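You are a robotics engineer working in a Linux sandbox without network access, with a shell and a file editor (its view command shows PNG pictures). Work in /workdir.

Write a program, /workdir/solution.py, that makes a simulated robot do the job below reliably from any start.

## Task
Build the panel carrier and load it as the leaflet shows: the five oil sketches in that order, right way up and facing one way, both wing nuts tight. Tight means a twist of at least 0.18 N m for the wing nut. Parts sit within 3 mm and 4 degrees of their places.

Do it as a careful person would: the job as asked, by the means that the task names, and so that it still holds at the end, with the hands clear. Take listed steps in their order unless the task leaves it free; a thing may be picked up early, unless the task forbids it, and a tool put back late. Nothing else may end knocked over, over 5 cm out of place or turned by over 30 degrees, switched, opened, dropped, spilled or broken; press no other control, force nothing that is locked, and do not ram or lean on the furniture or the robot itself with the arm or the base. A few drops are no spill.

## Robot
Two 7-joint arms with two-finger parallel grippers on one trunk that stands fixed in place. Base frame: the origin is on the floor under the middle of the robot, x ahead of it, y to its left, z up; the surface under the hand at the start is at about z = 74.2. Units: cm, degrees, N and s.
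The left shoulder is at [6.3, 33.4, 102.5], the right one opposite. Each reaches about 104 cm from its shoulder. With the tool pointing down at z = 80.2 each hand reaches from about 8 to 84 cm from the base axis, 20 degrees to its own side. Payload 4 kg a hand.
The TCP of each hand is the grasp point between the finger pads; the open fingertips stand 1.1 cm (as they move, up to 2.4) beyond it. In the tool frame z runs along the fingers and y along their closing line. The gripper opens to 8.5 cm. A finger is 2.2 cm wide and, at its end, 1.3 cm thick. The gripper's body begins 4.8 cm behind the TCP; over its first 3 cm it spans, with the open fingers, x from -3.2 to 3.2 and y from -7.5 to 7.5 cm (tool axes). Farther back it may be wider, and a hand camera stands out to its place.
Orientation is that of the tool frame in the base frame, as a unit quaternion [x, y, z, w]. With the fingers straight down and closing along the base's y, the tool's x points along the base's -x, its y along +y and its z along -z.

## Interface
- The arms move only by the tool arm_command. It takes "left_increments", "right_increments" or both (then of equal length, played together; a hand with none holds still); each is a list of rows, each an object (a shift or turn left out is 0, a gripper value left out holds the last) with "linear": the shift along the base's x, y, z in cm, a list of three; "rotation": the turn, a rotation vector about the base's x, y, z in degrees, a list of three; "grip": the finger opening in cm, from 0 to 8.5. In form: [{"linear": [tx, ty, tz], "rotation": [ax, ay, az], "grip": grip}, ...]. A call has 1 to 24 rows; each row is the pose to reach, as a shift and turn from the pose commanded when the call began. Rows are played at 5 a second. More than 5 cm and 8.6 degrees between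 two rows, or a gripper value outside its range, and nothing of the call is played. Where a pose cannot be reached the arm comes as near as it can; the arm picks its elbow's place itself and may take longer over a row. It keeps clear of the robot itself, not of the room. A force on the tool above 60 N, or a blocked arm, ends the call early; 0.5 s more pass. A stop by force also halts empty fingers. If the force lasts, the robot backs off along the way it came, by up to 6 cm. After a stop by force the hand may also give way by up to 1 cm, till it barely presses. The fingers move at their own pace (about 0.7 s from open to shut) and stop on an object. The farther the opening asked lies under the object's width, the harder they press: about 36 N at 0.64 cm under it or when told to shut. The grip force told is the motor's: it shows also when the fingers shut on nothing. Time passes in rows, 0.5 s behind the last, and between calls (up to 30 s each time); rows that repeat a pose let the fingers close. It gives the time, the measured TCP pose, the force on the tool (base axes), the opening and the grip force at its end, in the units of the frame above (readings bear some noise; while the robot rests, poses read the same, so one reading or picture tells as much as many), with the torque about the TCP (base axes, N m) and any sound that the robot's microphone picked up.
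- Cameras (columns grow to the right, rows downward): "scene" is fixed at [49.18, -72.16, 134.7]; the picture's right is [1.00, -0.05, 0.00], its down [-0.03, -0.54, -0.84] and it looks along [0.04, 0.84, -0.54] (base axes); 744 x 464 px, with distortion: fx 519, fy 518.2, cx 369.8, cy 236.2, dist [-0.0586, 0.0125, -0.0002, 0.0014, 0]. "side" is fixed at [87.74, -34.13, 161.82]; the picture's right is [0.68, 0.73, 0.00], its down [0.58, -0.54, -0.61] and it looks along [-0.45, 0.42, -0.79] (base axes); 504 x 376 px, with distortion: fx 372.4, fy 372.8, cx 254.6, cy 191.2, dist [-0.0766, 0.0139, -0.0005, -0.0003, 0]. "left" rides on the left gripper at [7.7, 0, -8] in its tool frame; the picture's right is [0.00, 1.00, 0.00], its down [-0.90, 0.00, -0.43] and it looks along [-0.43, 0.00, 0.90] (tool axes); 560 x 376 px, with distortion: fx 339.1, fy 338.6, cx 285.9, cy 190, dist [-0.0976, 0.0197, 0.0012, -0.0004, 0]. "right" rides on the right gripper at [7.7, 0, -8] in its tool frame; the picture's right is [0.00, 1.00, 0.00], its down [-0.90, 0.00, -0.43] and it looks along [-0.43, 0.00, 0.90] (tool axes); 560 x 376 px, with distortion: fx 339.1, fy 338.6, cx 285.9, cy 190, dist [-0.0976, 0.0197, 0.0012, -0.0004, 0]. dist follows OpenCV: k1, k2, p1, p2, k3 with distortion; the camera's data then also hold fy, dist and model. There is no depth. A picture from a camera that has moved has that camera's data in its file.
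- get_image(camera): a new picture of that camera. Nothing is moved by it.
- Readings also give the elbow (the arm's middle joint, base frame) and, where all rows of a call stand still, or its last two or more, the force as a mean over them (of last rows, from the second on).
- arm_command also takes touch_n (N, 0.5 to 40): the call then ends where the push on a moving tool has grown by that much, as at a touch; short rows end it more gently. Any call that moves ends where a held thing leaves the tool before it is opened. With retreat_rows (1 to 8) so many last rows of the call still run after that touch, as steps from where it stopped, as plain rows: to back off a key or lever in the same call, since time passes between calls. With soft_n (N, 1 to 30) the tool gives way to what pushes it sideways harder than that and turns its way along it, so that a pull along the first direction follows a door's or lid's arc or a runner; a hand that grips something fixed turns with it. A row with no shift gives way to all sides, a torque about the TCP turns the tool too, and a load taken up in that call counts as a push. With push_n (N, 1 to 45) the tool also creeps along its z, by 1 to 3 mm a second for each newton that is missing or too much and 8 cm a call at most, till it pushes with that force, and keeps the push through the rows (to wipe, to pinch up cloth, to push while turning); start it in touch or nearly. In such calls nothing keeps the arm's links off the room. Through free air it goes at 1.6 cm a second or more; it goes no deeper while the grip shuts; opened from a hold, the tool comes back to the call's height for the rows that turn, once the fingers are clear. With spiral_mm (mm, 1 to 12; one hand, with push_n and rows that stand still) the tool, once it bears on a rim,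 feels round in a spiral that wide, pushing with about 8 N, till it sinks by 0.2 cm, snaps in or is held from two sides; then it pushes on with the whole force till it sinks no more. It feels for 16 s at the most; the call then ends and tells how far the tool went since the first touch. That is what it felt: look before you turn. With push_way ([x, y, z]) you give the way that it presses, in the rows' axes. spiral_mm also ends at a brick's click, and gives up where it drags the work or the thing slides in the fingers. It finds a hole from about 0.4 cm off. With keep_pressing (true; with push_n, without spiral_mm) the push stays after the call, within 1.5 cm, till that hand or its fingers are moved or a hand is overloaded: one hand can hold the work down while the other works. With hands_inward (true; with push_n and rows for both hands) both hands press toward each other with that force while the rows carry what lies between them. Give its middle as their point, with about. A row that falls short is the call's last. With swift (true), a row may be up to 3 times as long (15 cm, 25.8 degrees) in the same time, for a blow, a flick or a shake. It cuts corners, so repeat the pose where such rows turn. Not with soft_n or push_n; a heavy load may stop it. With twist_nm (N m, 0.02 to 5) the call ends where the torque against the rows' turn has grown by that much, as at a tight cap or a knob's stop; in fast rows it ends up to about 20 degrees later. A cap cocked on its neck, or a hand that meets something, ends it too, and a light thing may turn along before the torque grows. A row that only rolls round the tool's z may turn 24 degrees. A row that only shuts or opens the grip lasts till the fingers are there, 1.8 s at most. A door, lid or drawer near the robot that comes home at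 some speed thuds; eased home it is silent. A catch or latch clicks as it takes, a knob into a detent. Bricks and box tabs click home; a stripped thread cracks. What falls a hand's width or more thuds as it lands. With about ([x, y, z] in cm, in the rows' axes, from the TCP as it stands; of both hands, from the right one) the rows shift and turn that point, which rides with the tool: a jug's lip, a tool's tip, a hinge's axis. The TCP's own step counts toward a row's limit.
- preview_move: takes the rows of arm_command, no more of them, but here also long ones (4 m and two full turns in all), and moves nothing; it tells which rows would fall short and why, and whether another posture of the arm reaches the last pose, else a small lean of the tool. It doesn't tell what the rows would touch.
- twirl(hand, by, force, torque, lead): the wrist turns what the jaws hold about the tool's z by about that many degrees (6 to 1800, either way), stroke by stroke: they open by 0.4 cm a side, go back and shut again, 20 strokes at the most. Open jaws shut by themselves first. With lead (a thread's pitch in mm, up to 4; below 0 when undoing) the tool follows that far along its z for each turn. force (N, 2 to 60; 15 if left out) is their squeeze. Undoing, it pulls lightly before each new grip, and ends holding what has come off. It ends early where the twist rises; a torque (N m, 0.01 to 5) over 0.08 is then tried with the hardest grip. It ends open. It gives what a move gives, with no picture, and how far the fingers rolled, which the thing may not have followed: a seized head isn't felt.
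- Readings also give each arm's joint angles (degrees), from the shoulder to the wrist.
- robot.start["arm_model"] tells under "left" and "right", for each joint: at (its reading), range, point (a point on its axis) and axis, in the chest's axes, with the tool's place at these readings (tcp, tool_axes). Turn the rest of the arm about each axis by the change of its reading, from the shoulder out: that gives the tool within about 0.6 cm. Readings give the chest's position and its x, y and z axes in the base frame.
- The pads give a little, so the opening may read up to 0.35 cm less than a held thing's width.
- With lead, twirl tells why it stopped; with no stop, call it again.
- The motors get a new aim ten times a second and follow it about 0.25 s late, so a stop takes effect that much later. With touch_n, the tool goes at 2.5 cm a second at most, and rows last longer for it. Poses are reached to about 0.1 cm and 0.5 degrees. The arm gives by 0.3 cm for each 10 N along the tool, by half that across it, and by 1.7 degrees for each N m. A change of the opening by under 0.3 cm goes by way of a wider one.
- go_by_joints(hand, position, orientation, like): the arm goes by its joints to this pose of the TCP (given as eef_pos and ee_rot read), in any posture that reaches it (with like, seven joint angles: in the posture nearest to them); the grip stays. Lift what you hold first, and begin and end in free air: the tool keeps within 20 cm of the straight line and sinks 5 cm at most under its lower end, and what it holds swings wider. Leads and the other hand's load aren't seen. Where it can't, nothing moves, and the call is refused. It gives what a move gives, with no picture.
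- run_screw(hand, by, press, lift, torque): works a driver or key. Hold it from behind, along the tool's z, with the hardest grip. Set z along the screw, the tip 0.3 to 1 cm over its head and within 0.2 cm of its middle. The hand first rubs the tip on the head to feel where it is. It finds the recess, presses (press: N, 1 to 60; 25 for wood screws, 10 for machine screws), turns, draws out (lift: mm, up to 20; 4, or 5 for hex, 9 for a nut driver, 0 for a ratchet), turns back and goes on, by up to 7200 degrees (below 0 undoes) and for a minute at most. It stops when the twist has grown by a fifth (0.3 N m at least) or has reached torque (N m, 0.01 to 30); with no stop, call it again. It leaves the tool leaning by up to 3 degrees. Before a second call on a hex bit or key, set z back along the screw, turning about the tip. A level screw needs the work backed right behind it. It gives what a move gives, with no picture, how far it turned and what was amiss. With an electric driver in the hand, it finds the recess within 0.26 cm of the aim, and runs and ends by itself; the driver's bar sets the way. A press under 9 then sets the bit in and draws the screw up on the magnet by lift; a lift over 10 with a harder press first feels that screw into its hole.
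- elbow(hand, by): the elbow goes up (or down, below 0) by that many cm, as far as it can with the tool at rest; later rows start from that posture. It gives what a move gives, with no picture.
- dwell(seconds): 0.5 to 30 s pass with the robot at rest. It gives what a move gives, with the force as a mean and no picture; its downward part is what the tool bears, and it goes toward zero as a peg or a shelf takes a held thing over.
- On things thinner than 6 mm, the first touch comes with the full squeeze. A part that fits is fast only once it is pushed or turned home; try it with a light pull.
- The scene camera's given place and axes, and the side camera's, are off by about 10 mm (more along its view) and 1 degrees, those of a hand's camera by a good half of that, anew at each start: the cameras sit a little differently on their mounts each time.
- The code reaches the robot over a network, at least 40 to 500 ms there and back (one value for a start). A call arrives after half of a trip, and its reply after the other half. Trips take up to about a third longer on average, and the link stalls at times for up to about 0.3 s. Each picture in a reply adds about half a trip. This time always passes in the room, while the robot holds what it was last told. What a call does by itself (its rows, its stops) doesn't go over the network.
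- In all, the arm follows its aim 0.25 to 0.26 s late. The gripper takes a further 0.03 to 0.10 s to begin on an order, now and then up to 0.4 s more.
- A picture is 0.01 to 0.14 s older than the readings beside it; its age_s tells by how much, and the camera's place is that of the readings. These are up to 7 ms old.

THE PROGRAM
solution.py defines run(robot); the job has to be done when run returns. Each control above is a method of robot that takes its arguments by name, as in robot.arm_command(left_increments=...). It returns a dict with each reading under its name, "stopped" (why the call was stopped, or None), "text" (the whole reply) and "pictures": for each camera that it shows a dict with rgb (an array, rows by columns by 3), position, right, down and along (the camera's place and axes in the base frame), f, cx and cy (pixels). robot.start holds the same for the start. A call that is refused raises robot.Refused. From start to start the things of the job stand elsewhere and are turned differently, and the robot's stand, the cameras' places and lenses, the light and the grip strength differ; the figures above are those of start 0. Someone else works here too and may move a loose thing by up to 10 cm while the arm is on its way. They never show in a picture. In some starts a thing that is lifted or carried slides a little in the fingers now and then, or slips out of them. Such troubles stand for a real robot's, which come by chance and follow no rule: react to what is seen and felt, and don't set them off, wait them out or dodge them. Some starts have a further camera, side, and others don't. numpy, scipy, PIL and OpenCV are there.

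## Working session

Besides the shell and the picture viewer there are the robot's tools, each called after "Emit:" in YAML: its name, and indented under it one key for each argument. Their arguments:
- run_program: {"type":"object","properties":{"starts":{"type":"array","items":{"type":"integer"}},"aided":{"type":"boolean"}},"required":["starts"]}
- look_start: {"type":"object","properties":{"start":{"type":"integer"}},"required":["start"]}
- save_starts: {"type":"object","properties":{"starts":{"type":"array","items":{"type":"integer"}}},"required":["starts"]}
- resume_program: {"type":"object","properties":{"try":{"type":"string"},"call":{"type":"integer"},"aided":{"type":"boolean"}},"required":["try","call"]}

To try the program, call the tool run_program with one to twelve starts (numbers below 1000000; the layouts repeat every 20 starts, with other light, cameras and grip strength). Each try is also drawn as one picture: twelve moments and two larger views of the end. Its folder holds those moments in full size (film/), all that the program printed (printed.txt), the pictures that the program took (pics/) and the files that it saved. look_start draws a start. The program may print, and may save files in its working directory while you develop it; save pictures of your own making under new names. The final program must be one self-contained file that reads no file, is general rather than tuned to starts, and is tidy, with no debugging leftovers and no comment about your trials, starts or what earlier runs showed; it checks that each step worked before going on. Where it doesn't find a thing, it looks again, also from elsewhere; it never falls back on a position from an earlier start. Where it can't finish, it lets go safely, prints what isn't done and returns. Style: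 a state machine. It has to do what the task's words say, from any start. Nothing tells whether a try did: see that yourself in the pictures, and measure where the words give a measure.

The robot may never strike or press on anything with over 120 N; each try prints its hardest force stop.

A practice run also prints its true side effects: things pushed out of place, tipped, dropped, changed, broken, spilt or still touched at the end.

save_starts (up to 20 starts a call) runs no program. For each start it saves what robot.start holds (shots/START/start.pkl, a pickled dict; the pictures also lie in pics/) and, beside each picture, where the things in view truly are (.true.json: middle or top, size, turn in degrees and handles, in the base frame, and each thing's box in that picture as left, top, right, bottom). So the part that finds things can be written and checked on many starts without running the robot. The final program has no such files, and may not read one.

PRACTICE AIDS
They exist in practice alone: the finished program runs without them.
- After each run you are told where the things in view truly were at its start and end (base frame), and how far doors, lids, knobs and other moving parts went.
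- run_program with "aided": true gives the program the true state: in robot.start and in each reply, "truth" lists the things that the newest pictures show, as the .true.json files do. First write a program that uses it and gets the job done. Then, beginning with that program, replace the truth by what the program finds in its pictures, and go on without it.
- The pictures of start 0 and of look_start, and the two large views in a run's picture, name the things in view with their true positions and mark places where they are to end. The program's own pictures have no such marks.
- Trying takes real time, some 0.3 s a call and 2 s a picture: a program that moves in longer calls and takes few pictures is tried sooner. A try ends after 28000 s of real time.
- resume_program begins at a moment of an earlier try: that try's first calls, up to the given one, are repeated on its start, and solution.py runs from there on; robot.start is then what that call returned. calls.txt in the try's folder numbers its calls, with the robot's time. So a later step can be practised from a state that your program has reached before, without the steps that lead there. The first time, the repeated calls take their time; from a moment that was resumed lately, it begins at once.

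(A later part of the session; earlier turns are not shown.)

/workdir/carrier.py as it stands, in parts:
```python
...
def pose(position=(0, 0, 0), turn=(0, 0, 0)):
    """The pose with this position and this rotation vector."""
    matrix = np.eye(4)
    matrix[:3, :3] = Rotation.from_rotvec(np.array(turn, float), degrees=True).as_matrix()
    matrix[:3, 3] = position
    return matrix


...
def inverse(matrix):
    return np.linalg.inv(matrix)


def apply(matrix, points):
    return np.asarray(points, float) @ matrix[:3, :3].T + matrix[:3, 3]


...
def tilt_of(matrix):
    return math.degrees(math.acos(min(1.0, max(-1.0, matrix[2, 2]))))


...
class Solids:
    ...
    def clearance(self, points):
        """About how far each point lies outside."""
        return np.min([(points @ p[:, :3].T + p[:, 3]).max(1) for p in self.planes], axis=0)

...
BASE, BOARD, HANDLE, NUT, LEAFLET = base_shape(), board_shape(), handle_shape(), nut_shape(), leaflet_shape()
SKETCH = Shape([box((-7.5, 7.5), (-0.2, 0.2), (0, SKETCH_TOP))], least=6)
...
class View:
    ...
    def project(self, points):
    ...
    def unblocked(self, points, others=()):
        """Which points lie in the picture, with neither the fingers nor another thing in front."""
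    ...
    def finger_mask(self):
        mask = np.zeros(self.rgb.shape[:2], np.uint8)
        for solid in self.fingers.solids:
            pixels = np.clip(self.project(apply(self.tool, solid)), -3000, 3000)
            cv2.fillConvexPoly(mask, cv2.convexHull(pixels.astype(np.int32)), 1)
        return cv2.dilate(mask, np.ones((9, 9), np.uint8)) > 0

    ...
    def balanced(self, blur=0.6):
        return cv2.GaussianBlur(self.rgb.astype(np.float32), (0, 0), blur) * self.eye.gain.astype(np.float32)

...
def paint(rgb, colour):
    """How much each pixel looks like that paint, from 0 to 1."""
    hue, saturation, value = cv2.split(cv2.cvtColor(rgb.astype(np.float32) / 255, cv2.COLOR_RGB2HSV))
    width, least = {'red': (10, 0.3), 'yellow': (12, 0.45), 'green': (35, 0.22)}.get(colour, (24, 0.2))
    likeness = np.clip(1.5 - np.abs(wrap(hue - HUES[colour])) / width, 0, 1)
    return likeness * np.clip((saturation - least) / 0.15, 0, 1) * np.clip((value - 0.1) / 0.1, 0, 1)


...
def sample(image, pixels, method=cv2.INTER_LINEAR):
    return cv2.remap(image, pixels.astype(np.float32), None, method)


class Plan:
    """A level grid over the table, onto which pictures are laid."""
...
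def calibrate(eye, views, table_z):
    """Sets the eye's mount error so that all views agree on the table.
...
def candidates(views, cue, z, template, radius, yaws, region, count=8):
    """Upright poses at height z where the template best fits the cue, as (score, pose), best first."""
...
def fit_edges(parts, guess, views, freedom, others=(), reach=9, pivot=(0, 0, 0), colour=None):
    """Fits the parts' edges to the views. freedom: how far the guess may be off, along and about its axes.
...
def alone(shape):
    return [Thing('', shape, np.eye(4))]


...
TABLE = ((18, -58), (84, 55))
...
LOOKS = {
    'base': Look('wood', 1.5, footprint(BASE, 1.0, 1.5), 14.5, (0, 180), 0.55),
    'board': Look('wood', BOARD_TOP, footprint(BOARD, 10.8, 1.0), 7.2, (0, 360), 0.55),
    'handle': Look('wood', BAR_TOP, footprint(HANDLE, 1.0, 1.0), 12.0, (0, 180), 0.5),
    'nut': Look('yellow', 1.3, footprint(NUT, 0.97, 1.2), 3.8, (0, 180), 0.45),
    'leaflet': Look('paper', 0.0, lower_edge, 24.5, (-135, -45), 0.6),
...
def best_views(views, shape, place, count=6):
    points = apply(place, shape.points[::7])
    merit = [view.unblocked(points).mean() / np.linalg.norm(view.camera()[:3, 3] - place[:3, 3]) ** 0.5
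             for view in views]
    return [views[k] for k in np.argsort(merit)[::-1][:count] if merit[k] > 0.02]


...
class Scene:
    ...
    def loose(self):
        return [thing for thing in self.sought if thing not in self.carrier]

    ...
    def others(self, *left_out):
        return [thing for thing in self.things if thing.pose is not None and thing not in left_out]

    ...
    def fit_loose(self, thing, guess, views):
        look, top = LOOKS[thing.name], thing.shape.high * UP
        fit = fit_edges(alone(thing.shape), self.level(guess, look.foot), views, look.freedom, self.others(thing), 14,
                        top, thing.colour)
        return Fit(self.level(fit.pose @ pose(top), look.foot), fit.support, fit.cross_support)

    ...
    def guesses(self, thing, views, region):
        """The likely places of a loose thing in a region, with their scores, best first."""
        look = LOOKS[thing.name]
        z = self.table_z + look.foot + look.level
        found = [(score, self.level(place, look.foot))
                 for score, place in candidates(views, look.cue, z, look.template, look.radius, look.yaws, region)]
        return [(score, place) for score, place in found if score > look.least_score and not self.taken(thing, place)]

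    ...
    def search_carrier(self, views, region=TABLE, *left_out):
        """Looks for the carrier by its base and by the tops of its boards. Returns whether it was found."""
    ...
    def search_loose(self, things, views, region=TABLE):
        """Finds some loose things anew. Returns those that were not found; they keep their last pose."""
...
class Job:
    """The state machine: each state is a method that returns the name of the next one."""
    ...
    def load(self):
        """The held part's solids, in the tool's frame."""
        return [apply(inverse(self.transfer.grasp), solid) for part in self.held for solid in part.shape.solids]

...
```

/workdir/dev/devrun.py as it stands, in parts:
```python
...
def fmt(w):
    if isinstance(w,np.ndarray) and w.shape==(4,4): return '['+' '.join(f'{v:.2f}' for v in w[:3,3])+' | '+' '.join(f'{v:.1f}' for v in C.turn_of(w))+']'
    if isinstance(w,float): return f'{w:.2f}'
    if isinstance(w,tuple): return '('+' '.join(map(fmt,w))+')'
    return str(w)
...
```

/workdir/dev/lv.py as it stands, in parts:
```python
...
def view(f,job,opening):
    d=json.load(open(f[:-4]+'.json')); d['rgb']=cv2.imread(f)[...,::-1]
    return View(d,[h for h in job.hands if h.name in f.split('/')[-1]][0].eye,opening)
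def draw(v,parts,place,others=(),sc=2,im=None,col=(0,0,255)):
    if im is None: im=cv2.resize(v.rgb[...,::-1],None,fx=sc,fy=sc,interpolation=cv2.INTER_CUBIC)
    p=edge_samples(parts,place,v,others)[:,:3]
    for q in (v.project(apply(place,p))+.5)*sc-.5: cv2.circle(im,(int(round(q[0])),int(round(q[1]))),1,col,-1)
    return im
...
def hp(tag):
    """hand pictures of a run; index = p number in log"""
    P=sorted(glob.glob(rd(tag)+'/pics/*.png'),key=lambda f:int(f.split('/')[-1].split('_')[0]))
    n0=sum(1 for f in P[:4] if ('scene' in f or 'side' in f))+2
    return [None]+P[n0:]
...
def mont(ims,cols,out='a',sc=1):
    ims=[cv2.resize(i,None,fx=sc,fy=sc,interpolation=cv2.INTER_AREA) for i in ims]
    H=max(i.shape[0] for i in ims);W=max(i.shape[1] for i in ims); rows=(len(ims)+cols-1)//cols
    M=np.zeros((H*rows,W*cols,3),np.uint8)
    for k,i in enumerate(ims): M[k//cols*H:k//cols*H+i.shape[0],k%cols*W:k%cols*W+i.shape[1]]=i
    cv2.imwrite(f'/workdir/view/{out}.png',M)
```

View /workdir/view/a.png

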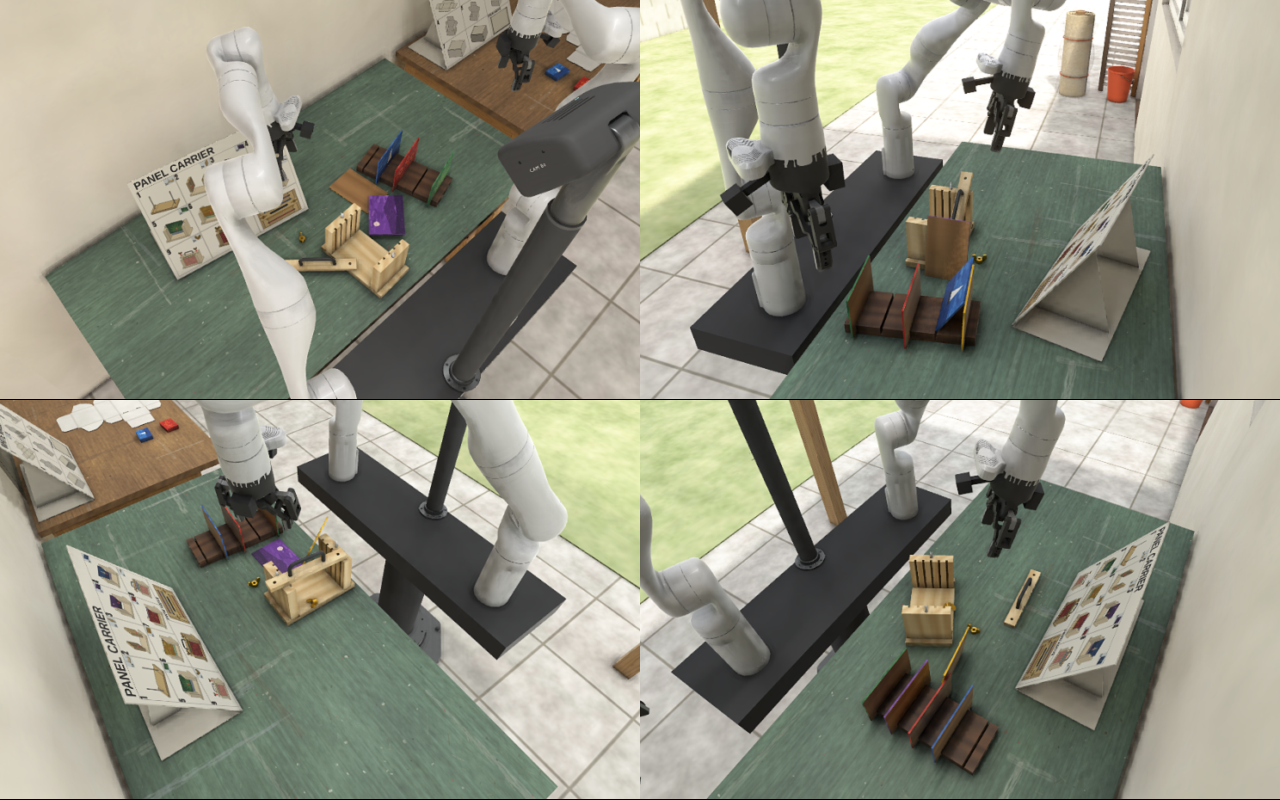

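```bash
cd /workdir; grep -h -E "DROPPED|SETBACK|Error|Setback" runs/043_*/log.txt | cut -c1-200; cat runs/043_start10/log.txt | cut -c1-700; cd dev; python - <<'E'
from lv import *
ims=[]
for r in sorted(glob.glob('/workdir/runs/043_*')):
    F=sorted(glob.glob(r+'/film/*')); ims.append(cv2.imread(F[-1]))
mont(ims,2)
E
```

```text
    raise Setback(f'not found: {", ".join(needed)}')
carrier.Setback: not found: yellow
59 p22 DROPPED nut [47.74 -13.77 92.13 | 0.4 0.3 120.6] [([67.6, -21.2, 75.3], -147.0, 0), ([47.9, -14.0, 77.1], -60.0, 0)]
85 p30 DROPPED board [53.12 14.58 92.23 | 0.6 -0.0 18.7] [([42.7, 8.7, 79.5], 84.0, 27), ([42.2, 22.2, 75.4], 175.0, 90)]
87 p31 SETBACK the board is not where it was
117 p39 DROPPED nut [62.31 -18.93 92.51 | -0.1 -0.3 56.5] [([62.3, -19.0, 75.3], -123.0, 0), ([47.9, -14.0, 77.1], -60.0, 0)]
145 p47 DROPPED handle [49.03 -2.10 92.36 | 0.2 -0.1 88.4] [([53.8, -3.7, 76.0], 84.0, 136)]
57 p22 DROPPED nut [53.15 -0.58 92.49 | -1.5 -1.4 56.6] [([53.0, -0.8, 76.7], -123.0, 0), ([61.2, -11.0, 75.3], 117.0, 0)]
82 p30 DROPPED board [45.85 5.84 92.31 | 0.5 0.2 -179.8] [([19.4, 19.4, 4.0], 47.0, 59), ([44.8, 26.5, 79.6], -71.0, 0)]
108 p38 DROPPED board [46.14 13.24 92.27 | -0.3 -0.2 -75.3] [([20.0, 19.9, 3.8], 42.0, 62), ([35.5, 10.4, 1.4], 107.0, 90)]
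136 p46 DROPPED nut [58.80 -12.47 92.32 | -0.6 0.3 155.7] [([53.0, -0.8, 76.7], -123.0, 0), ([58.7, -12.5, 75.3], 156.0, 0)]
165 p54 DROPPED handle [52.70 -1.71 92.30 | 0.1 0.2 91.1] [([52.0, -3.7, 78.5], 101.0, 0)]
59 p22 DROPPED nut [55.09 0.75 92.24 | 0.3 0.2 81.6] [([57.8, 5.0, 75.3], -108.0, 0), ([54.7, 0.7, 75.3], 82.0, 0)]
85 p30 DROPPED board [51.18 20.66 92.21 | 0.2 -0.1 174.5] [([52.9, 30.5, 75.4], -9.0, 90), ([41.0, 32.7, 79.6], -97.0, 0)]
110 p38 DROPPED board [42.56 18.18 92.19 | 0.3 -0.3 -3.4] [([52.9, 30.5, 75.4], -9.0, 90), ([53.1, 10.3, 76.6], -116.0, 81)]
113 p39 SETBACK the nut is not where it was
141 p47 DROPPED handle [64.79 15.49 92.41 | -0.4 -0.3 91.7] [([64.9, 15.5, 76.7], 91.0, 0)]
0 p0 == survey t=0 real=0
15 p7 calibration right (74.15 0.02)
30 p14 calibration left (74.15 0.02)
30 p14 found (base [48.11 -16.85 74.18 | 0.0 0.0 -42.1]) (stand [52.20 -40.53 74.15 | -0.0 -0.0 -92.5]) (board [44.12 0.54 74.15 | -0.0 -0.0 -154.4]) (board [46.44 14.57 74.15 | 0.0 0.0 8.1]) (handle [62.14 23.49 74.15 | 0.0 0.0 104.5]) (leaflet [71.61 -2.60 74.15 | 0.0 0.0 -83.1]) (red [52.22 -41.21 74.75 | -0.0 -0.0 -92.5]) (yellow None) (green [40.95 -40.71 74.75 | -0.0 -0.0 -92.6]) (blue [57.81 -41.42 74.75 | -0.0 -0.0 -92.7]) (purple [46.59 -40.96 74.75 | -0.0 -0.0 -92.4]) (nut [63.59 -22.03 74.15 | 0.0 0.0 130.7]) (nut [59.65 0.57 74.15 | 0.0 0.0 141.4]) unseen yellow
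Traceback (most recent call last):
  File "/workdir/dev/devrun.py", line 64, in main
    if hook: hook(job,state)
             ~~~~^^^^^^^^^^^
  File "/workdir/dev/h_drop.py", line 22, in hook
    sc=job.scene; job.survey(); save(job,'surveyed')
                  ~~~~~~~~~~^^
  File "/workdir/dev/devrun.py", line 61, in survey
    return _s(self)
  File "/workdir/dev/devrun.py", line 55, in g
    return f(self)
  File "/workdir/carrier.py", line 1378, in survey
    raise Setback(f'not found: {", ".join(needed)}')
carrier.Setback: not found: yellow
30 p14 == end t=61 real=165
```

View /workdir/view/a.png

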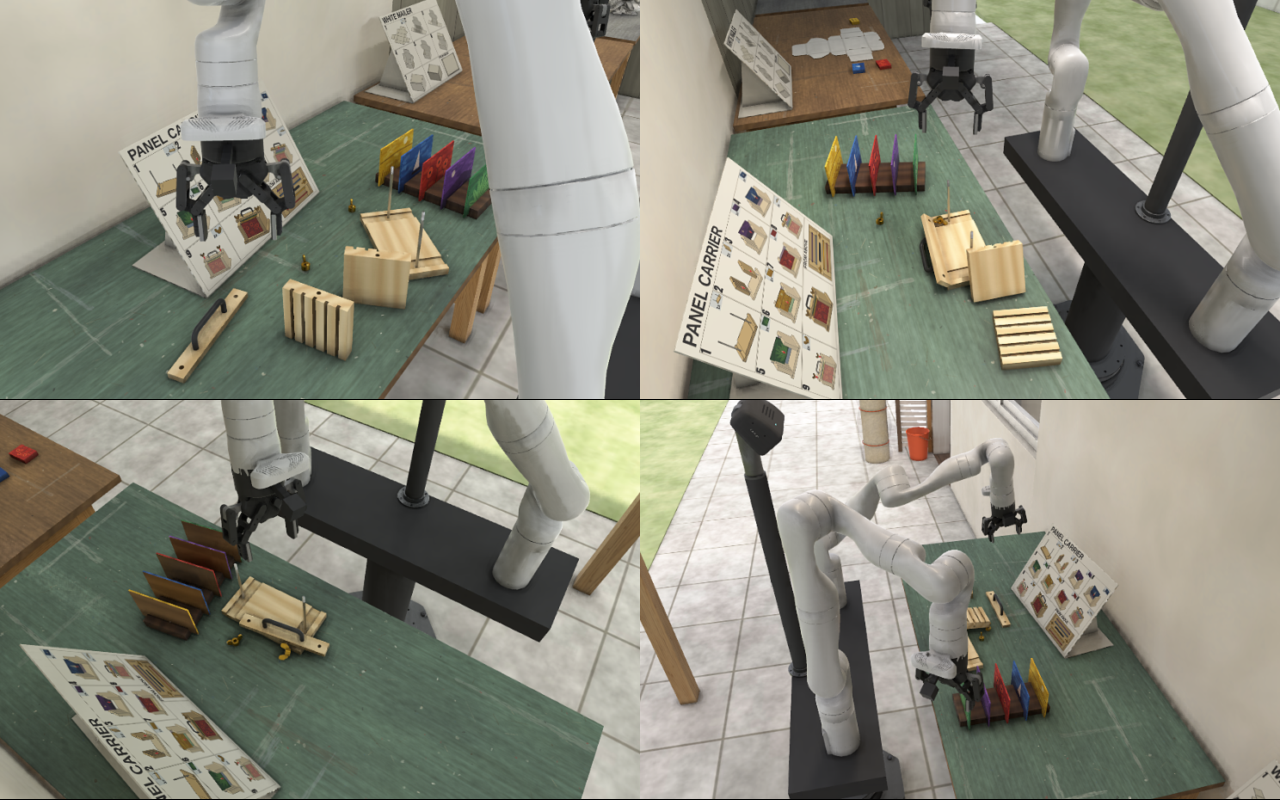

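```bash
cd /workdir/dev; cat > y1.py <<'E'
from lv import *
import pickle
def fresh(tag,i):
    r=type('R',(),{})(); r.start=pickle.load(open(f'/workdir/shots/{i%20}/start.pkl','rb')); job=Job(r)
    P=hp(tag); V=[view(f,job,8.5) for f in P[1:15]]
    z=[calibrate(h.eye,[v for v in V if v.eye is h.eye],74.2)[0] for h in job.hands]; job.scene.table_z=np.mean(z)
    return job,V
if __name__=='__main__':
  ims=[]
  for tag,i in (('043_start10',10),('041_start37',37)):
    job,V=fresh(tag,i); sc=job.scene
    sc.search_carrier(V); un=sc.search_loose(sc.loose(),V); print([u.name for u in un])
    y=sc.sketches['yellow']; look=LOOKS['yellow']
    c=candidates(V,'yellow',sc.table_z+10.6,look.template,look.radius,look.yaws,TABLE)
    print([(round(s,2),fmt(p)) for s,p in c[:3]])
    for s,p in sc.guesses(y,V,TABLE)[:1]:
        B=best_views(V,SKETCH,p); f=sc.fit_loose(y,p,B); print(s,fmt(f.pose),f.support,len(B))
    b=sc.sketches['blue'].pose; p=b@pose((0,5.6,0))
    B=best_views(V,SKETCH,p); f=sc.fit_loose(y,p,B); print('true',fmt(p),fmt(f.pose),f.support,len(B))
    for v in B[:3]: ims.append(draw(v,alone(SKETCH),f.pose,sc.others(y),sc=1))
  mont(ims,3,sc=0.8)
E
python y1.py
```

```text
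['yellow']
[(0.77, '[63.37 -37.92 84.75 | -0.0 -0.0 -93.6]'), (0.72, '[63.03 -41.68 84.75 | -0.0 -0.0 -93.6]'), (0.69, '[59.61 -38.26 84.75 | 0.0 0.0 86.2]')]
0.772111177444458 [63.60 -37.64 74.75 | -0.0 -0.0 -92.6] 0.23166818843976564 5
true [63.41 -41.69 74.75 | -0.0 -0.0 -92.7] [63.40 -41.63 74.75 | -0.0 -0.0 -93.1] 0.8005335889401872 5
['yellow']
[(0.8, '[70.89 -26.30 84.86 | 0.0 0.0 105.8]'), (0.72, '[71.92 -29.72 84.86 | 0.0 0.0 105.8]'), (0.57, '[74.31 -26.30 84.86 | -0.0 -0.0 -97.6]')]
0.7973430156707764 [70.72 -26.04 74.86 | 0.0 0.0 107.1] 0.3360306206571426 6
true [76.62 -28.21 74.86 | 0.0 0.0 -72.6] [76.67 -28.23 74.86 | 0.0 0.0 -72.3] 0.7600010109271542 4
```

View /workdir/view/a.png

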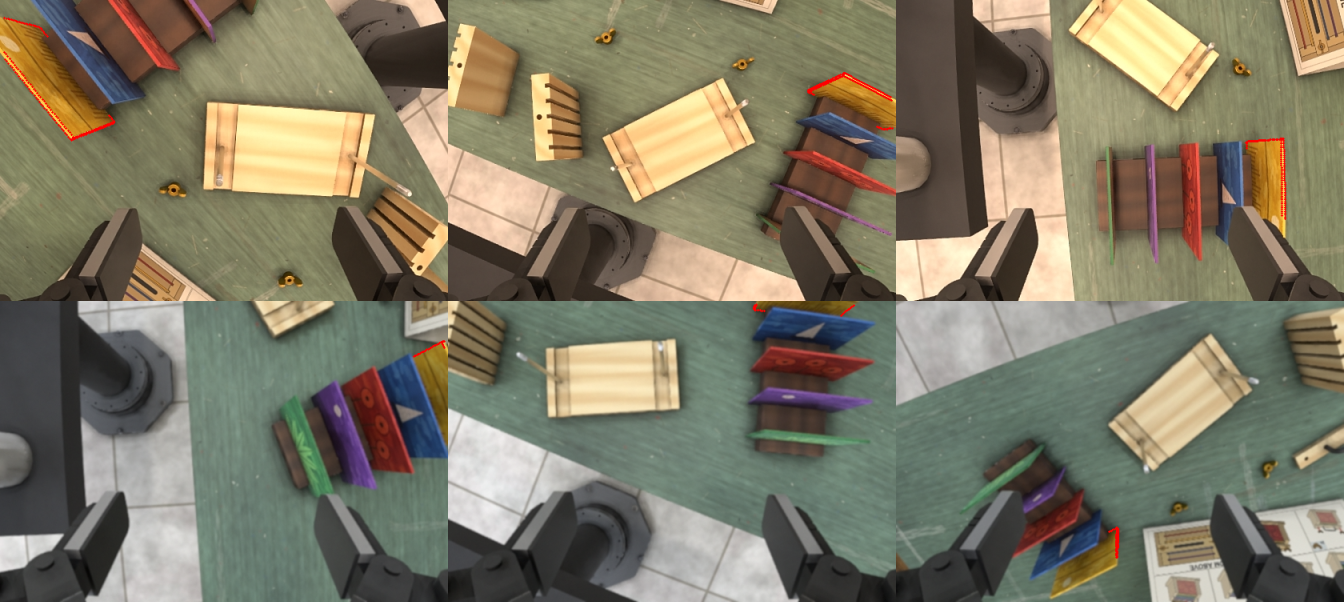

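```bash
cd /workdir/dev; cat > hunt0.py <<'E'
from lv import *
import re, time, ast
def cover(view, placed, grow=5):
    mask = np.zeros(view.rgb.shape[:2], np.uint8)
    camera=view.camera()
    for solids, place in placed:
        for solid in solids.solids:
            pts=apply(place, solid)
            pixels = np.clip(view.project(pts), -3000, 3000)
            cv2.fillConvexPoly(mask, cv2.convexHull(pixels.astype(np.int32)), 1)
    return cv2.dilate(mask, np.ones((grow, grow), np.uint8))
def timber(rgb):
    hue, saturation, value = cv2.split(cv2.cvtColor(rgb.astype(np.float32) / 255, cv2.COLOR_RGB2HSV))
    return np.clip(3.5 - np.abs(hue - 36) / 8, 0, 1) * np.clip((saturation - 0.13) / 0.08, 0, 1)
def evidence(sc,thing,view):
    others=sc.others(thing); rgb=view.balanced()
    unknown=1-cover(view,[(t.shape,t.pose) for t in others])
    own=timber(rgb)*unknown*(thing.shape is not NUT)
    col='yellow' if thing.shape is NUT else thing.colour
    if col:
        alike=[t for t in others if t.shape is LEAFLET or (col=='yellow' and (t.shape is NUT or t.colour==col))]
        own=np.maximum(own,paint(rgb,col)*(1-cover(view,[(t.shape,t.pose) for t in alike])))
    return cv2.GaussianBlur(((own-(1-own)*unknown)*~view.finger_mask()).astype(np.float32),(0,0),1.0)
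def cases():
    out=[]
    for r in sorted(glob.glob('/workdir/runs/04[23]_*')):
        tag=r.split('/')[-1]; D=sorted(glob.glob(r+'/s*dropped*.pkl'))
        L=[l for l in open(r+'/log.txt') if 'DROPPED' in l]
        for f,l in zip(D,L):
            p=int(l.split()[1][1:]); name=l.split()[3]; tr=ast.literal_eval(l[l.index('] [')+2:])
            out.append((tag,f,p,name,tr))
    return out
def setup(c):
    tag,f,p,name,tr=c; job=load(f)[0]; P=hp(tag)
    return job,job.transfer.part,[view(x,job,8.5) for x in P[p-3:p+1]]
if __name__=='__main__':
    C=cases(); ims=[]
    for k,c in enumerate(C): print(k,c[0],c[3],c[4])
    for k in map(int,sys.argv[1:]):
        job,part,V=setup(C[k])
        for v in V[:2]:
            e=evidence(job.scene,part,v); ims+=[v.rgb[...,::-1],np.dstack([(127+127*e).astype(np.uint8)]*3)]
    mont(ims,4,sc=0.55)
E
python hunt0.py 1 4 5 6 10 18 20
```

```text
0 042_start12 yellow [([50.1, -21.0, 74.4], 6.0, 90)]
1 042_start12 purple [([37.7, -19.6, 76.2], -46.0, 95)]
2 042_start12 handle [([38.8, 6.0, 77.8], -135.0, 8)]
3 042_start12 nut [([48.5, 3.0, 75.3], 149.0, 0), ([34.2, -18.4, 75.3], 83.0, 0)]
4 042_start14 purple [([34.1, -15.9, 88.6], -87.0, 53)]
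5 042_start14 blue [([43.5, -25.6, 80.5], -81.0, 34)]
6 042_start14 nut [([32.5, -1.4, 76.7], -40.0, 118), ([51.7, -2.4, 75.3], -169.0, 0)]
7 042_start14 handle [([36.0, -0.1, 84.9], 91.0, 43)]
8 042_start14 nut [([32.5, -1.4, 76.7], -40.0, 118), ([43.4, -5.8, 75.3], -164.0, 0)]
9 042_start24 purple [([45.7, -10.5, 74.4], 92.0, 90)]
10 042_start24 yellow [([39.0, -3.1, 82.1], -22.0, 102)]
11 042_start24 nut [([58.2, 16.5, 75.3], -58.0, 0), ([55.9, -7.0, 75.3], 1.0, 0)]
12 042_start24 handle [([46.9, 6.4, 88.9], -5.0, 0)]
13 042_start24 nut [([47.4, 8.9, 76.8], -98.0, 90), ([55.9, -7.0, 75.3], 1.0, 0)]
14 042_start25 yellow [([51.7, -11.1, 80.5], -80.0, 13)]
15 042_start25 nut [([41.0, 4.1, 76.7], -133.0, 119), ([56.2, -0.4, 75.3], 154.0, 0)]
16 042_start25 handle [([56.1, 18.7, 76.7], -86.0, 0)]
17 042_start25 nut [([41.0, 4.1, 76.7], -133.0, 119), ([49.7, 2.3, 75.3], 177.0, 0)]
18 043_start15 nut [([67.6, -21.2, 75.3], -147.0, 0), ([47.9, -14.0, 77.1], -60.0, 0)]
19 043_start15 board [([42.7, 8.7, 79.5], 84.0, 27), ([42.2, 22.2, 75.4], 175.0, 90)]
20 043_start15 nut [([62.3, -19.0, 75.3], -123.0, 0), ([47.9, -14.0, 77.1], -60.0, 0)]
21 043_start15 handle [([53.8, -3.7, 76.0], 84.0, 136)]
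22 043_start28 nut [([53.0, -0.8, 76.7], -123.0, 0), ([61.2, -11.0, 75.3], 117.0, 0)]
23 043_start28 board [([19.4, 19.4, 4.0], 47.0, 59), ([44.8, 26.5, 79.6], -71.0, 0)]
24 043_start28 board [([20.0, 19.9, 3.8], 42.0, 62), ([35.5, 10.4, 1.4], 107.0, 90)]
25 043_start28 nut [([53.0, -0.8, 76.7], -123.0, 0), ([58.7, -12.5, 75.3], 156.0, 0)]
26 043_start28 handle [([52.0, -3.7, 78.5], 101.0, 0)]
27 043_start29 nut [([57.8, 5.0, 75.3], -108.0, 0), ([54.7, 0.7, 75.3], 82.0, 0)]
28 043_start29 board [([52.9, 30.5, 75.4], -9.0, 90), ([41.0, 32.7, 79.6], -97.0, 0)]
29 043_start29 board [([52.9, 30.5, 75.4], -9.0, 90), ([53.1, 10.3, 76.6], -116.0, 81)]
30 043_start29 handle [([64.9, 15.5, 76.7], 91.0, 0)]
```

View /workdir/view/a.png

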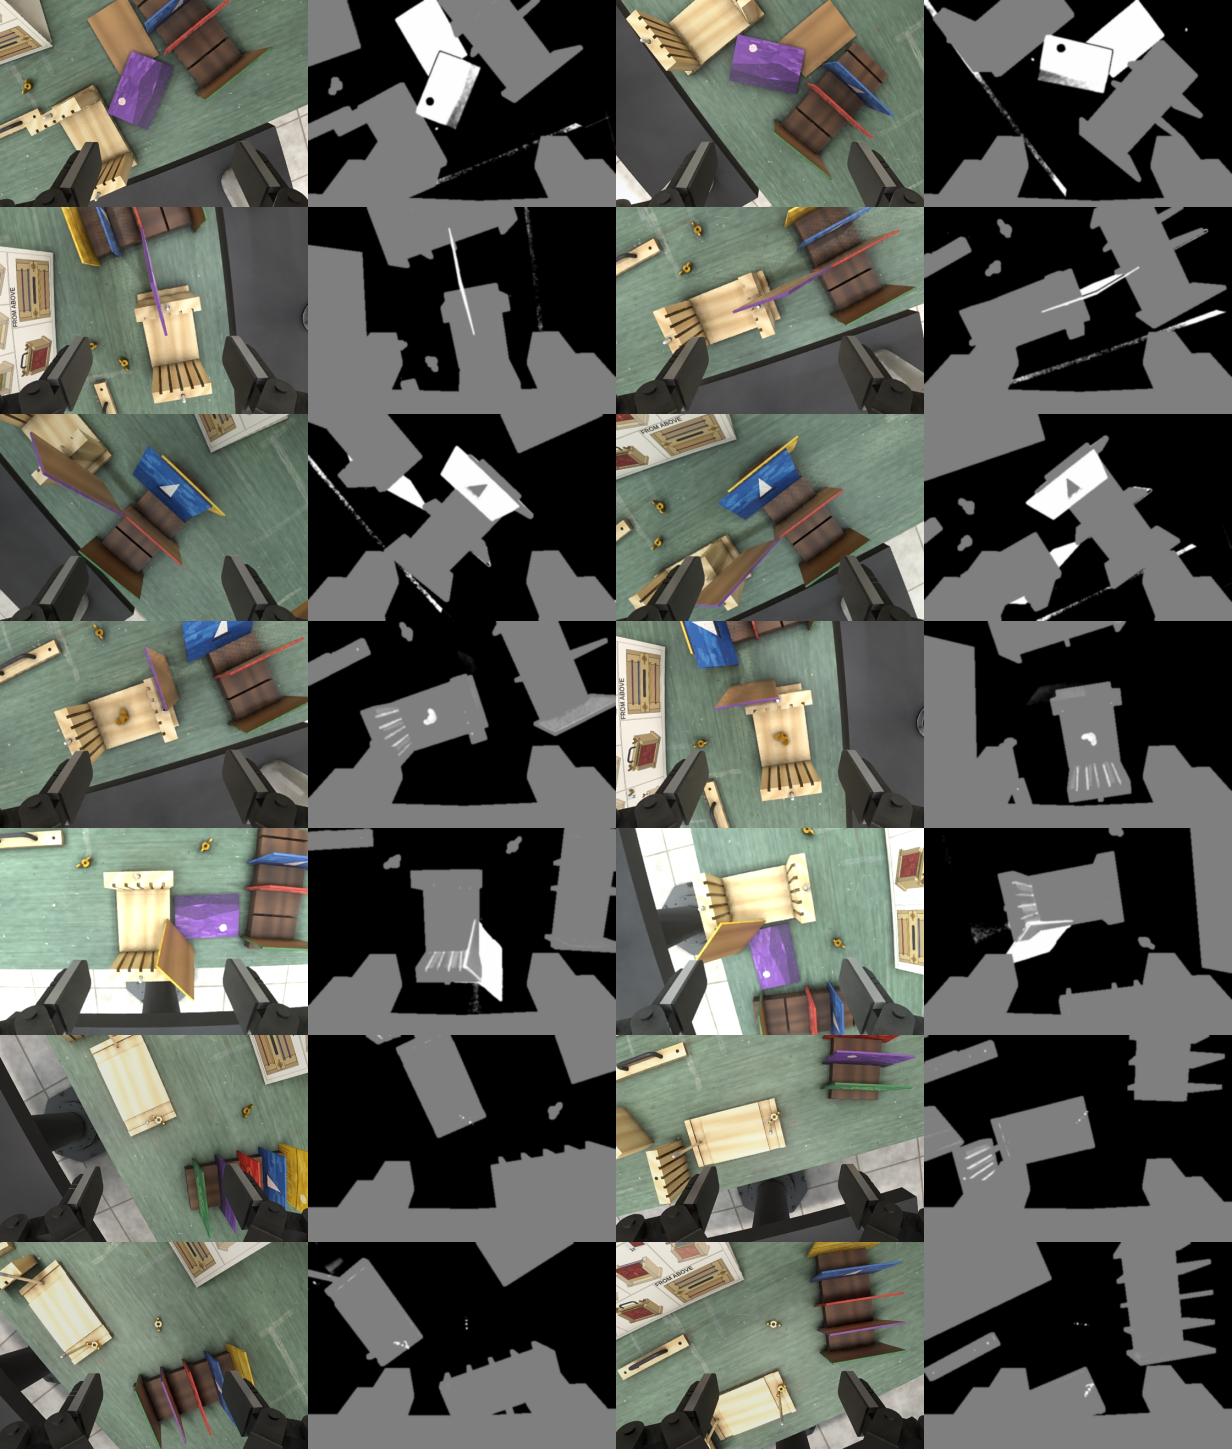

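```bash
cd /workdir/dev; cat > hunt1.py <<'E'
from hunt0 import *
def evidence(sc,thing,view):
    others=sc.others(thing); rgb=view.balanced()
    unknown=1-cover(view,[(t.shape,t.pose) for t in others])
    own=timber(rgb)*unknown
    col='yellow' if thing.shape is NUT else thing.colour
    if col:
        alike=[t for t in others if t.shape is LEAFLET or (col=='yellow' and (t.shape is NUT or t.colour==col))]
        own=np.maximum(own*0.7,paint(rgb,col)*(1-cover(view,[(t.shape,t.pose) for t in alike])))
    if thing.shape is HANDLE:
        own=np.maximum(own,0.7*unknown*np.clip((75-rgb.max(2))/15,0,1))
    return cv2.GaussianBlur(((own-(1-own)*unknown)*~view.finger_mask()).astype(np.float32),(0,0),1.0)
def skin(shape,count=60):
    rnd=np.random.default_rng(0)
    tri=np.vstack([h.points[h.simplices] for h in shape.hulls])
    area=np.linalg.norm(np.cross(tri[:,1]-tri[:,0],tri[:,2]-tri[:,0]),axis=1)
    pts=np.einsum('nk,nkj->nj',rnd.dirichlet((1,1,1),3000),tri[rnd.choice(len(tri),3000,p=area/area.sum())])
    chosen=[0]; d=np.linalg.norm(pts-pts[0],axis=1)
    for _ in range(count-1):
        chosen.append(d.argmax()); d=np.minimum(d,np.linalg.norm(pts-pts[chosen[-1]],axis=1))
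    return pts[chosen]
def hunt(sc,thing,views,region,verbose=False):
    shape=thing.shape; E=[evidence(sc,thing,v) for v in views]; rnd=np.random.default_rng(0)
    def worth(points): return sum(sample(e,v.project(points)) for e,v in zip(E,views))/len(views)
    mid=(shape.low+shape.high)/2; pts=skin(shape)-mid; hull=shape.corners[ConvexHull(shape.corners).vertices]-mid
    size=np.linalg.norm(hull,axis=1).max()
    plan=Plan(region[0],region[1],0.6); zs=sc.table_z+np.arange(0.3,16,0.8)
    grid=np.array([np.dstack([plan.xy,np.full(plan.xy.shape[:2],z)]) for z in zs])
    vol=np.array([worth(g) for g in grid])
    w=np.maximum(vol.ravel()-0.4*vol.max(),0)**2
    if w.sum()<=0: return []
    N=8000
    centres=grid.reshape(-1,3)[rnd.choice(len(w),N,p=w/w.sum())]+rnd.normal(size=(N,3))*size*0.15
    turns=Rotation.random(N,random_state=0)
    # half of them square to the table
    cube=Rotation.create_group('O')
    sq=Rotation.from_rotvec(rnd.uniform(0,2*np.pi,(N//2,1))*UP)*cube[rnd.integers(24,size=N//2)]
    turns=Rotation.concatenate([turns[:N//2],sq]).as_matrix()
    centres[N//2:N*3//4,2]=0
    def score(turns,centres):
        centres[:,2]=np.maximum(centres[:,2],sc.table_z-(turns[:,2]@hull.T).min(1))
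        return worth(np.einsum('nij,kj->nki',turns,pts)+centres[:,None]).mean(1)-0.003*(centres[:,2]-sc.table_z)
    s=score(turns,centres)
    for count,scale in zip((150,100,70,50,40,30,30,20,20,20),np.geomspace(0.3,0.015,10)):
        k=np.argsort(-s)[:count]; M=4000//count
        T=np.repeat(turns[k],M,0); c=np.repeat(centres[k],M,0)
        noise=rnd.normal(size=(len(T),6))*scale*(rnd.random((len(T),6))<0.6); noise[::M]=0
        T=Rotation.from_rotvec(noise[:,:3]).as_matrix()@T; c=c+0.7*size*noise[:,3:]
        s=score(T,c); b=s.reshape(count,M).argmax(1)+M*np.arange(count)
        turns,centres,s=T[b],c[b],s[b]
    out=[]
    for k in np.argsort(-s):
        P=pose(centres[k]); P[:3,:3]=turns[k]; P=P@pose(-mid)
        here=apply(P,pts+mid)
        if all(shape.clearance(apply(inverse(Q),here)).max()>0.06*size for _,Q in out): out.append((s[k],P))
    return out
def variants(shape):
    mid=(shape.low+shape.high)/2
    T={BOARD:[(0,0,0),(0,90,0),(0,0,180),(127.28,0,127.28)]}.get(shape,[(0,0,0)])
    return [pose(mid,t)@pose(-mid) for t in T]
def refine(sc,thing,V,P,reach=9):
    shape=thing.shape; mid=(shape.low+shape.high)/2; f=0.3 if shape is NUT else 0.6; a=15 if shape is NUT else 5
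    return fit_edges(alone(shape),P,V,(f,f,f,a,a,a),sc.others(thing),reach,mid)
if __name__=='__main__':
    C=cases(); ims=[]; found={}
    for k in list(map(int,sys.argv[1:])) or range(len(C)):
        job,part,V=setup(C[k]); sc=job.scene; c=part.pose[:2,3]; t=time.time()
        # things lost before are known by now
        for n,(tag,idx,P) in found.items():
            if tag==C[k][0] and sc.things[idx].pose is None: sc.things[idx].pose=P
        H=hunt(sc,part,V,(c-22,c+22)); t1=time.time()-t
        F=[(s,refine(sc,part,V,P@v)) for s,P in H[:4] for v in variants(part.shape)]
        if not F: print(k,'none'); continue
        s,f=max(F,key=lambda e:e[1].support+e[0])
        mid=apply(f.pose,(part.shape.low+part.shape.high)/2); tr=min(C[k][4],key=lambda x:np.linalg.norm(mid-x[0]))
        if f.support>0.4: found[k]=(C[k][0],sc.things.index(part),f.pose)
        print(k,part.name,f'n={len(H)} s={s:.2f}/{H[0][0]:.2f} sup={f.support:.2f} err={mid-tr[0]} tilt {tilt_of(f.pose):.0f} vs {tr[2]} t={t1:.1f}+{time.time()-t-t1:.1f}',flush=True)
        v=max(V,key=lambda v:v.unblocked(apply(f.pose,part.shape.points[::5]),sc.others(part)).mean())
        im=draw(v,alone(part.shape),f.pose,sc.others(part),sc=2); u,w=(v.project(mid)*2).astype(int); R=60 if part.shape is NUT else 220
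        im=cv2.getRectSubPix(im,(2*R,2*R),(float(u),float(w))); im=cv2.resize(im,(200,200),interpolation=cv2.INTER_AREA); cv2.putText(im,str(k),(3,15),0,0.5,(255,255,255),2); ims.append(im)
    mont(ims,7)
E
python hunt1.py
```

```text
0 yellow n=11 s=0.38/0.38 sup=0.27 err=[-2.38 -0.56  8.15] tilt 89 vs 90 t=5.7+2.5
1 purple n=14 s=0.97/0.97 sup=0.24 err=[ 1.15 -0.72  5.04] tilt 93 vs 95 t=7.0+1.9
2 handle n=13 s=0.65/0.66 sup=0.83 err=[-0.04  0.   -0.23] tilt 8 vs 8 t=4.4+3.0
3 nut n=2 s=0.70/0.70 sup=0.76 err=[ 0.47 -0.27 -0.47] tilt 80 vs 0 t=6.1+1.8
4 purple n=19 s=0.27/0.27 sup=0.46 err=[-1.29  4.19 -4.93] tilt 96 vs 53 t=4.6+2.2
5 blue n=7 s=0.98/0.98 sup=0.51 err=[ 3.12 -0.16  2.57] tilt 91 vs 34 t=5.2+2.0
6 nut n=4 s=0.93/0.93 sup=0.40 err=[-0.16  0.25 -0.48] tilt 84 vs 118 t=5.3+1.6
7 handle n=7 s=0.64/0.64 sup=0.27 err=[-0.48  7.43 -0.26] tilt 101 vs 43 t=3.9+2.4
8 nut n=1 s=0.61/0.61 sup=0.71 err=[ 0.49  0.09 -0.73] tilt 75 vs 0 t=4.5+0.4
9 purple n=8 s=0.97/0.97 sup=0.24 err=[-2.5   2.4   6.34] tilt 91 vs 90 t=3.8+1.7
10 yellow n=17 s=0.44/0.45 sup=0.54 err=[-3.5   1.6   0.15] tilt 79 vs 102 t=3.7+1.5
11 nut n=17 s=0.49/0.49 sup=0.75 err=[ 0.55 -0.06 -0.55] tilt 79 vs 0 t=3.6+1.6
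12 handle n=7 s=0.84/0.86 sup=0.12 err=[-8.57 -8.35 -4.83] tilt 108 vs 0 t=3.7+2.5
13 nut n=10 s=0.61/0.62 sup=0.55 err=[ 0.34  0.54 -0.62] tilt 91 vs 90 t=2.9+1.2
14 yellow n=13 s=0.93/0.93 sup=0.79 err=[ 0.06 -0.02 -0.03] tilt 13 vs 13 t=2.8+1.2
15 nut n=2 s=0.94/0.94 sup=0.54 err=[-0.05 -0.9  -0.68] tilt 76 vs 119 t=2.7+0.5
16 handle n=14 s=0.82/0.82 sup=0.84 err=[ 0.01 -0.06 -0.27] tilt 0 vs 0 t=3.1+2.1
17 nut n=3 s=0.75/0.75 sup=0.43 err=[ 0.39  0.57 -0.54] tilt 42 vs 119 t=3.0+0.8
18 nut n=15 s=0.12/0.12 sup=0.77 err=[-0.28  0.51 -0.52] tilt 67 vs 0 t=3.2+1.4
19 board n=13 s=0.60/0.62 sup=0.70 err=[-0.12 -0.95  0.58] tilt 100 vs 27 t=4.2+11.5
20 nut n=16 s=0.08/0.08 sup=0.70 err=[ 0.02 -0.58 -0.94] tilt 80 vs 0 t=3.9+1.3
21 handle n=10 s=0.86/0.86 sup=0.47 err=[-10.95  19.9    8.62] tilt 71 vs 136 t=4.1+2.0
22 nut n=1 s=0.89/0.89 sup=0.63 err=[-0.19 -0.4  -0.74] tilt 83 vs 0 t=4.5+0.5
23 board n=17 s=0.02/0.03 sup=0.63 err=[  6.57 -30.11  -1.62] tilt 94 vs 0 t=3.7+10.3
24 board n=19 s=0.01/0.01 sup=0.45 err=[ 12.31 -11.09  79.43] tilt 85 vs 90 t=4.0+8.2
25 nut n=1 s=0.74/0.74 sup=0.77 err=[ 0.49 -0.18 -0.3 ] tilt 77 vs 0 t=4.7+0.4
26 handle n=13 s=0.33/0.34 sup=0.15 err=[-20.41   2.22   4.58] tilt 117 vs 0 t=7.1+2.6
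27 nut n=2 s=0.65/0.66 sup=0.70 err=[ 0.22  0.53 -0.06] tilt 62 vs 0 t=6.1+0.8
28 board n=7 s=0.94/0.95 sup=0.48 err=[-0.39 -1.24  3.14] tilt 92 vs 90 t=4.7+6.0
29 board n=6 s=0.91/0.91 sup=0.42 err=[-0.75  0.76  3.05] tilt 95 vs 81 t=3.5+6.7
30 handle n=5 s=0.78/0.79 sup=0.37 err=[-6.66 10.75  8.45] tilt 88 vs 0 t=2.8+1.4
```

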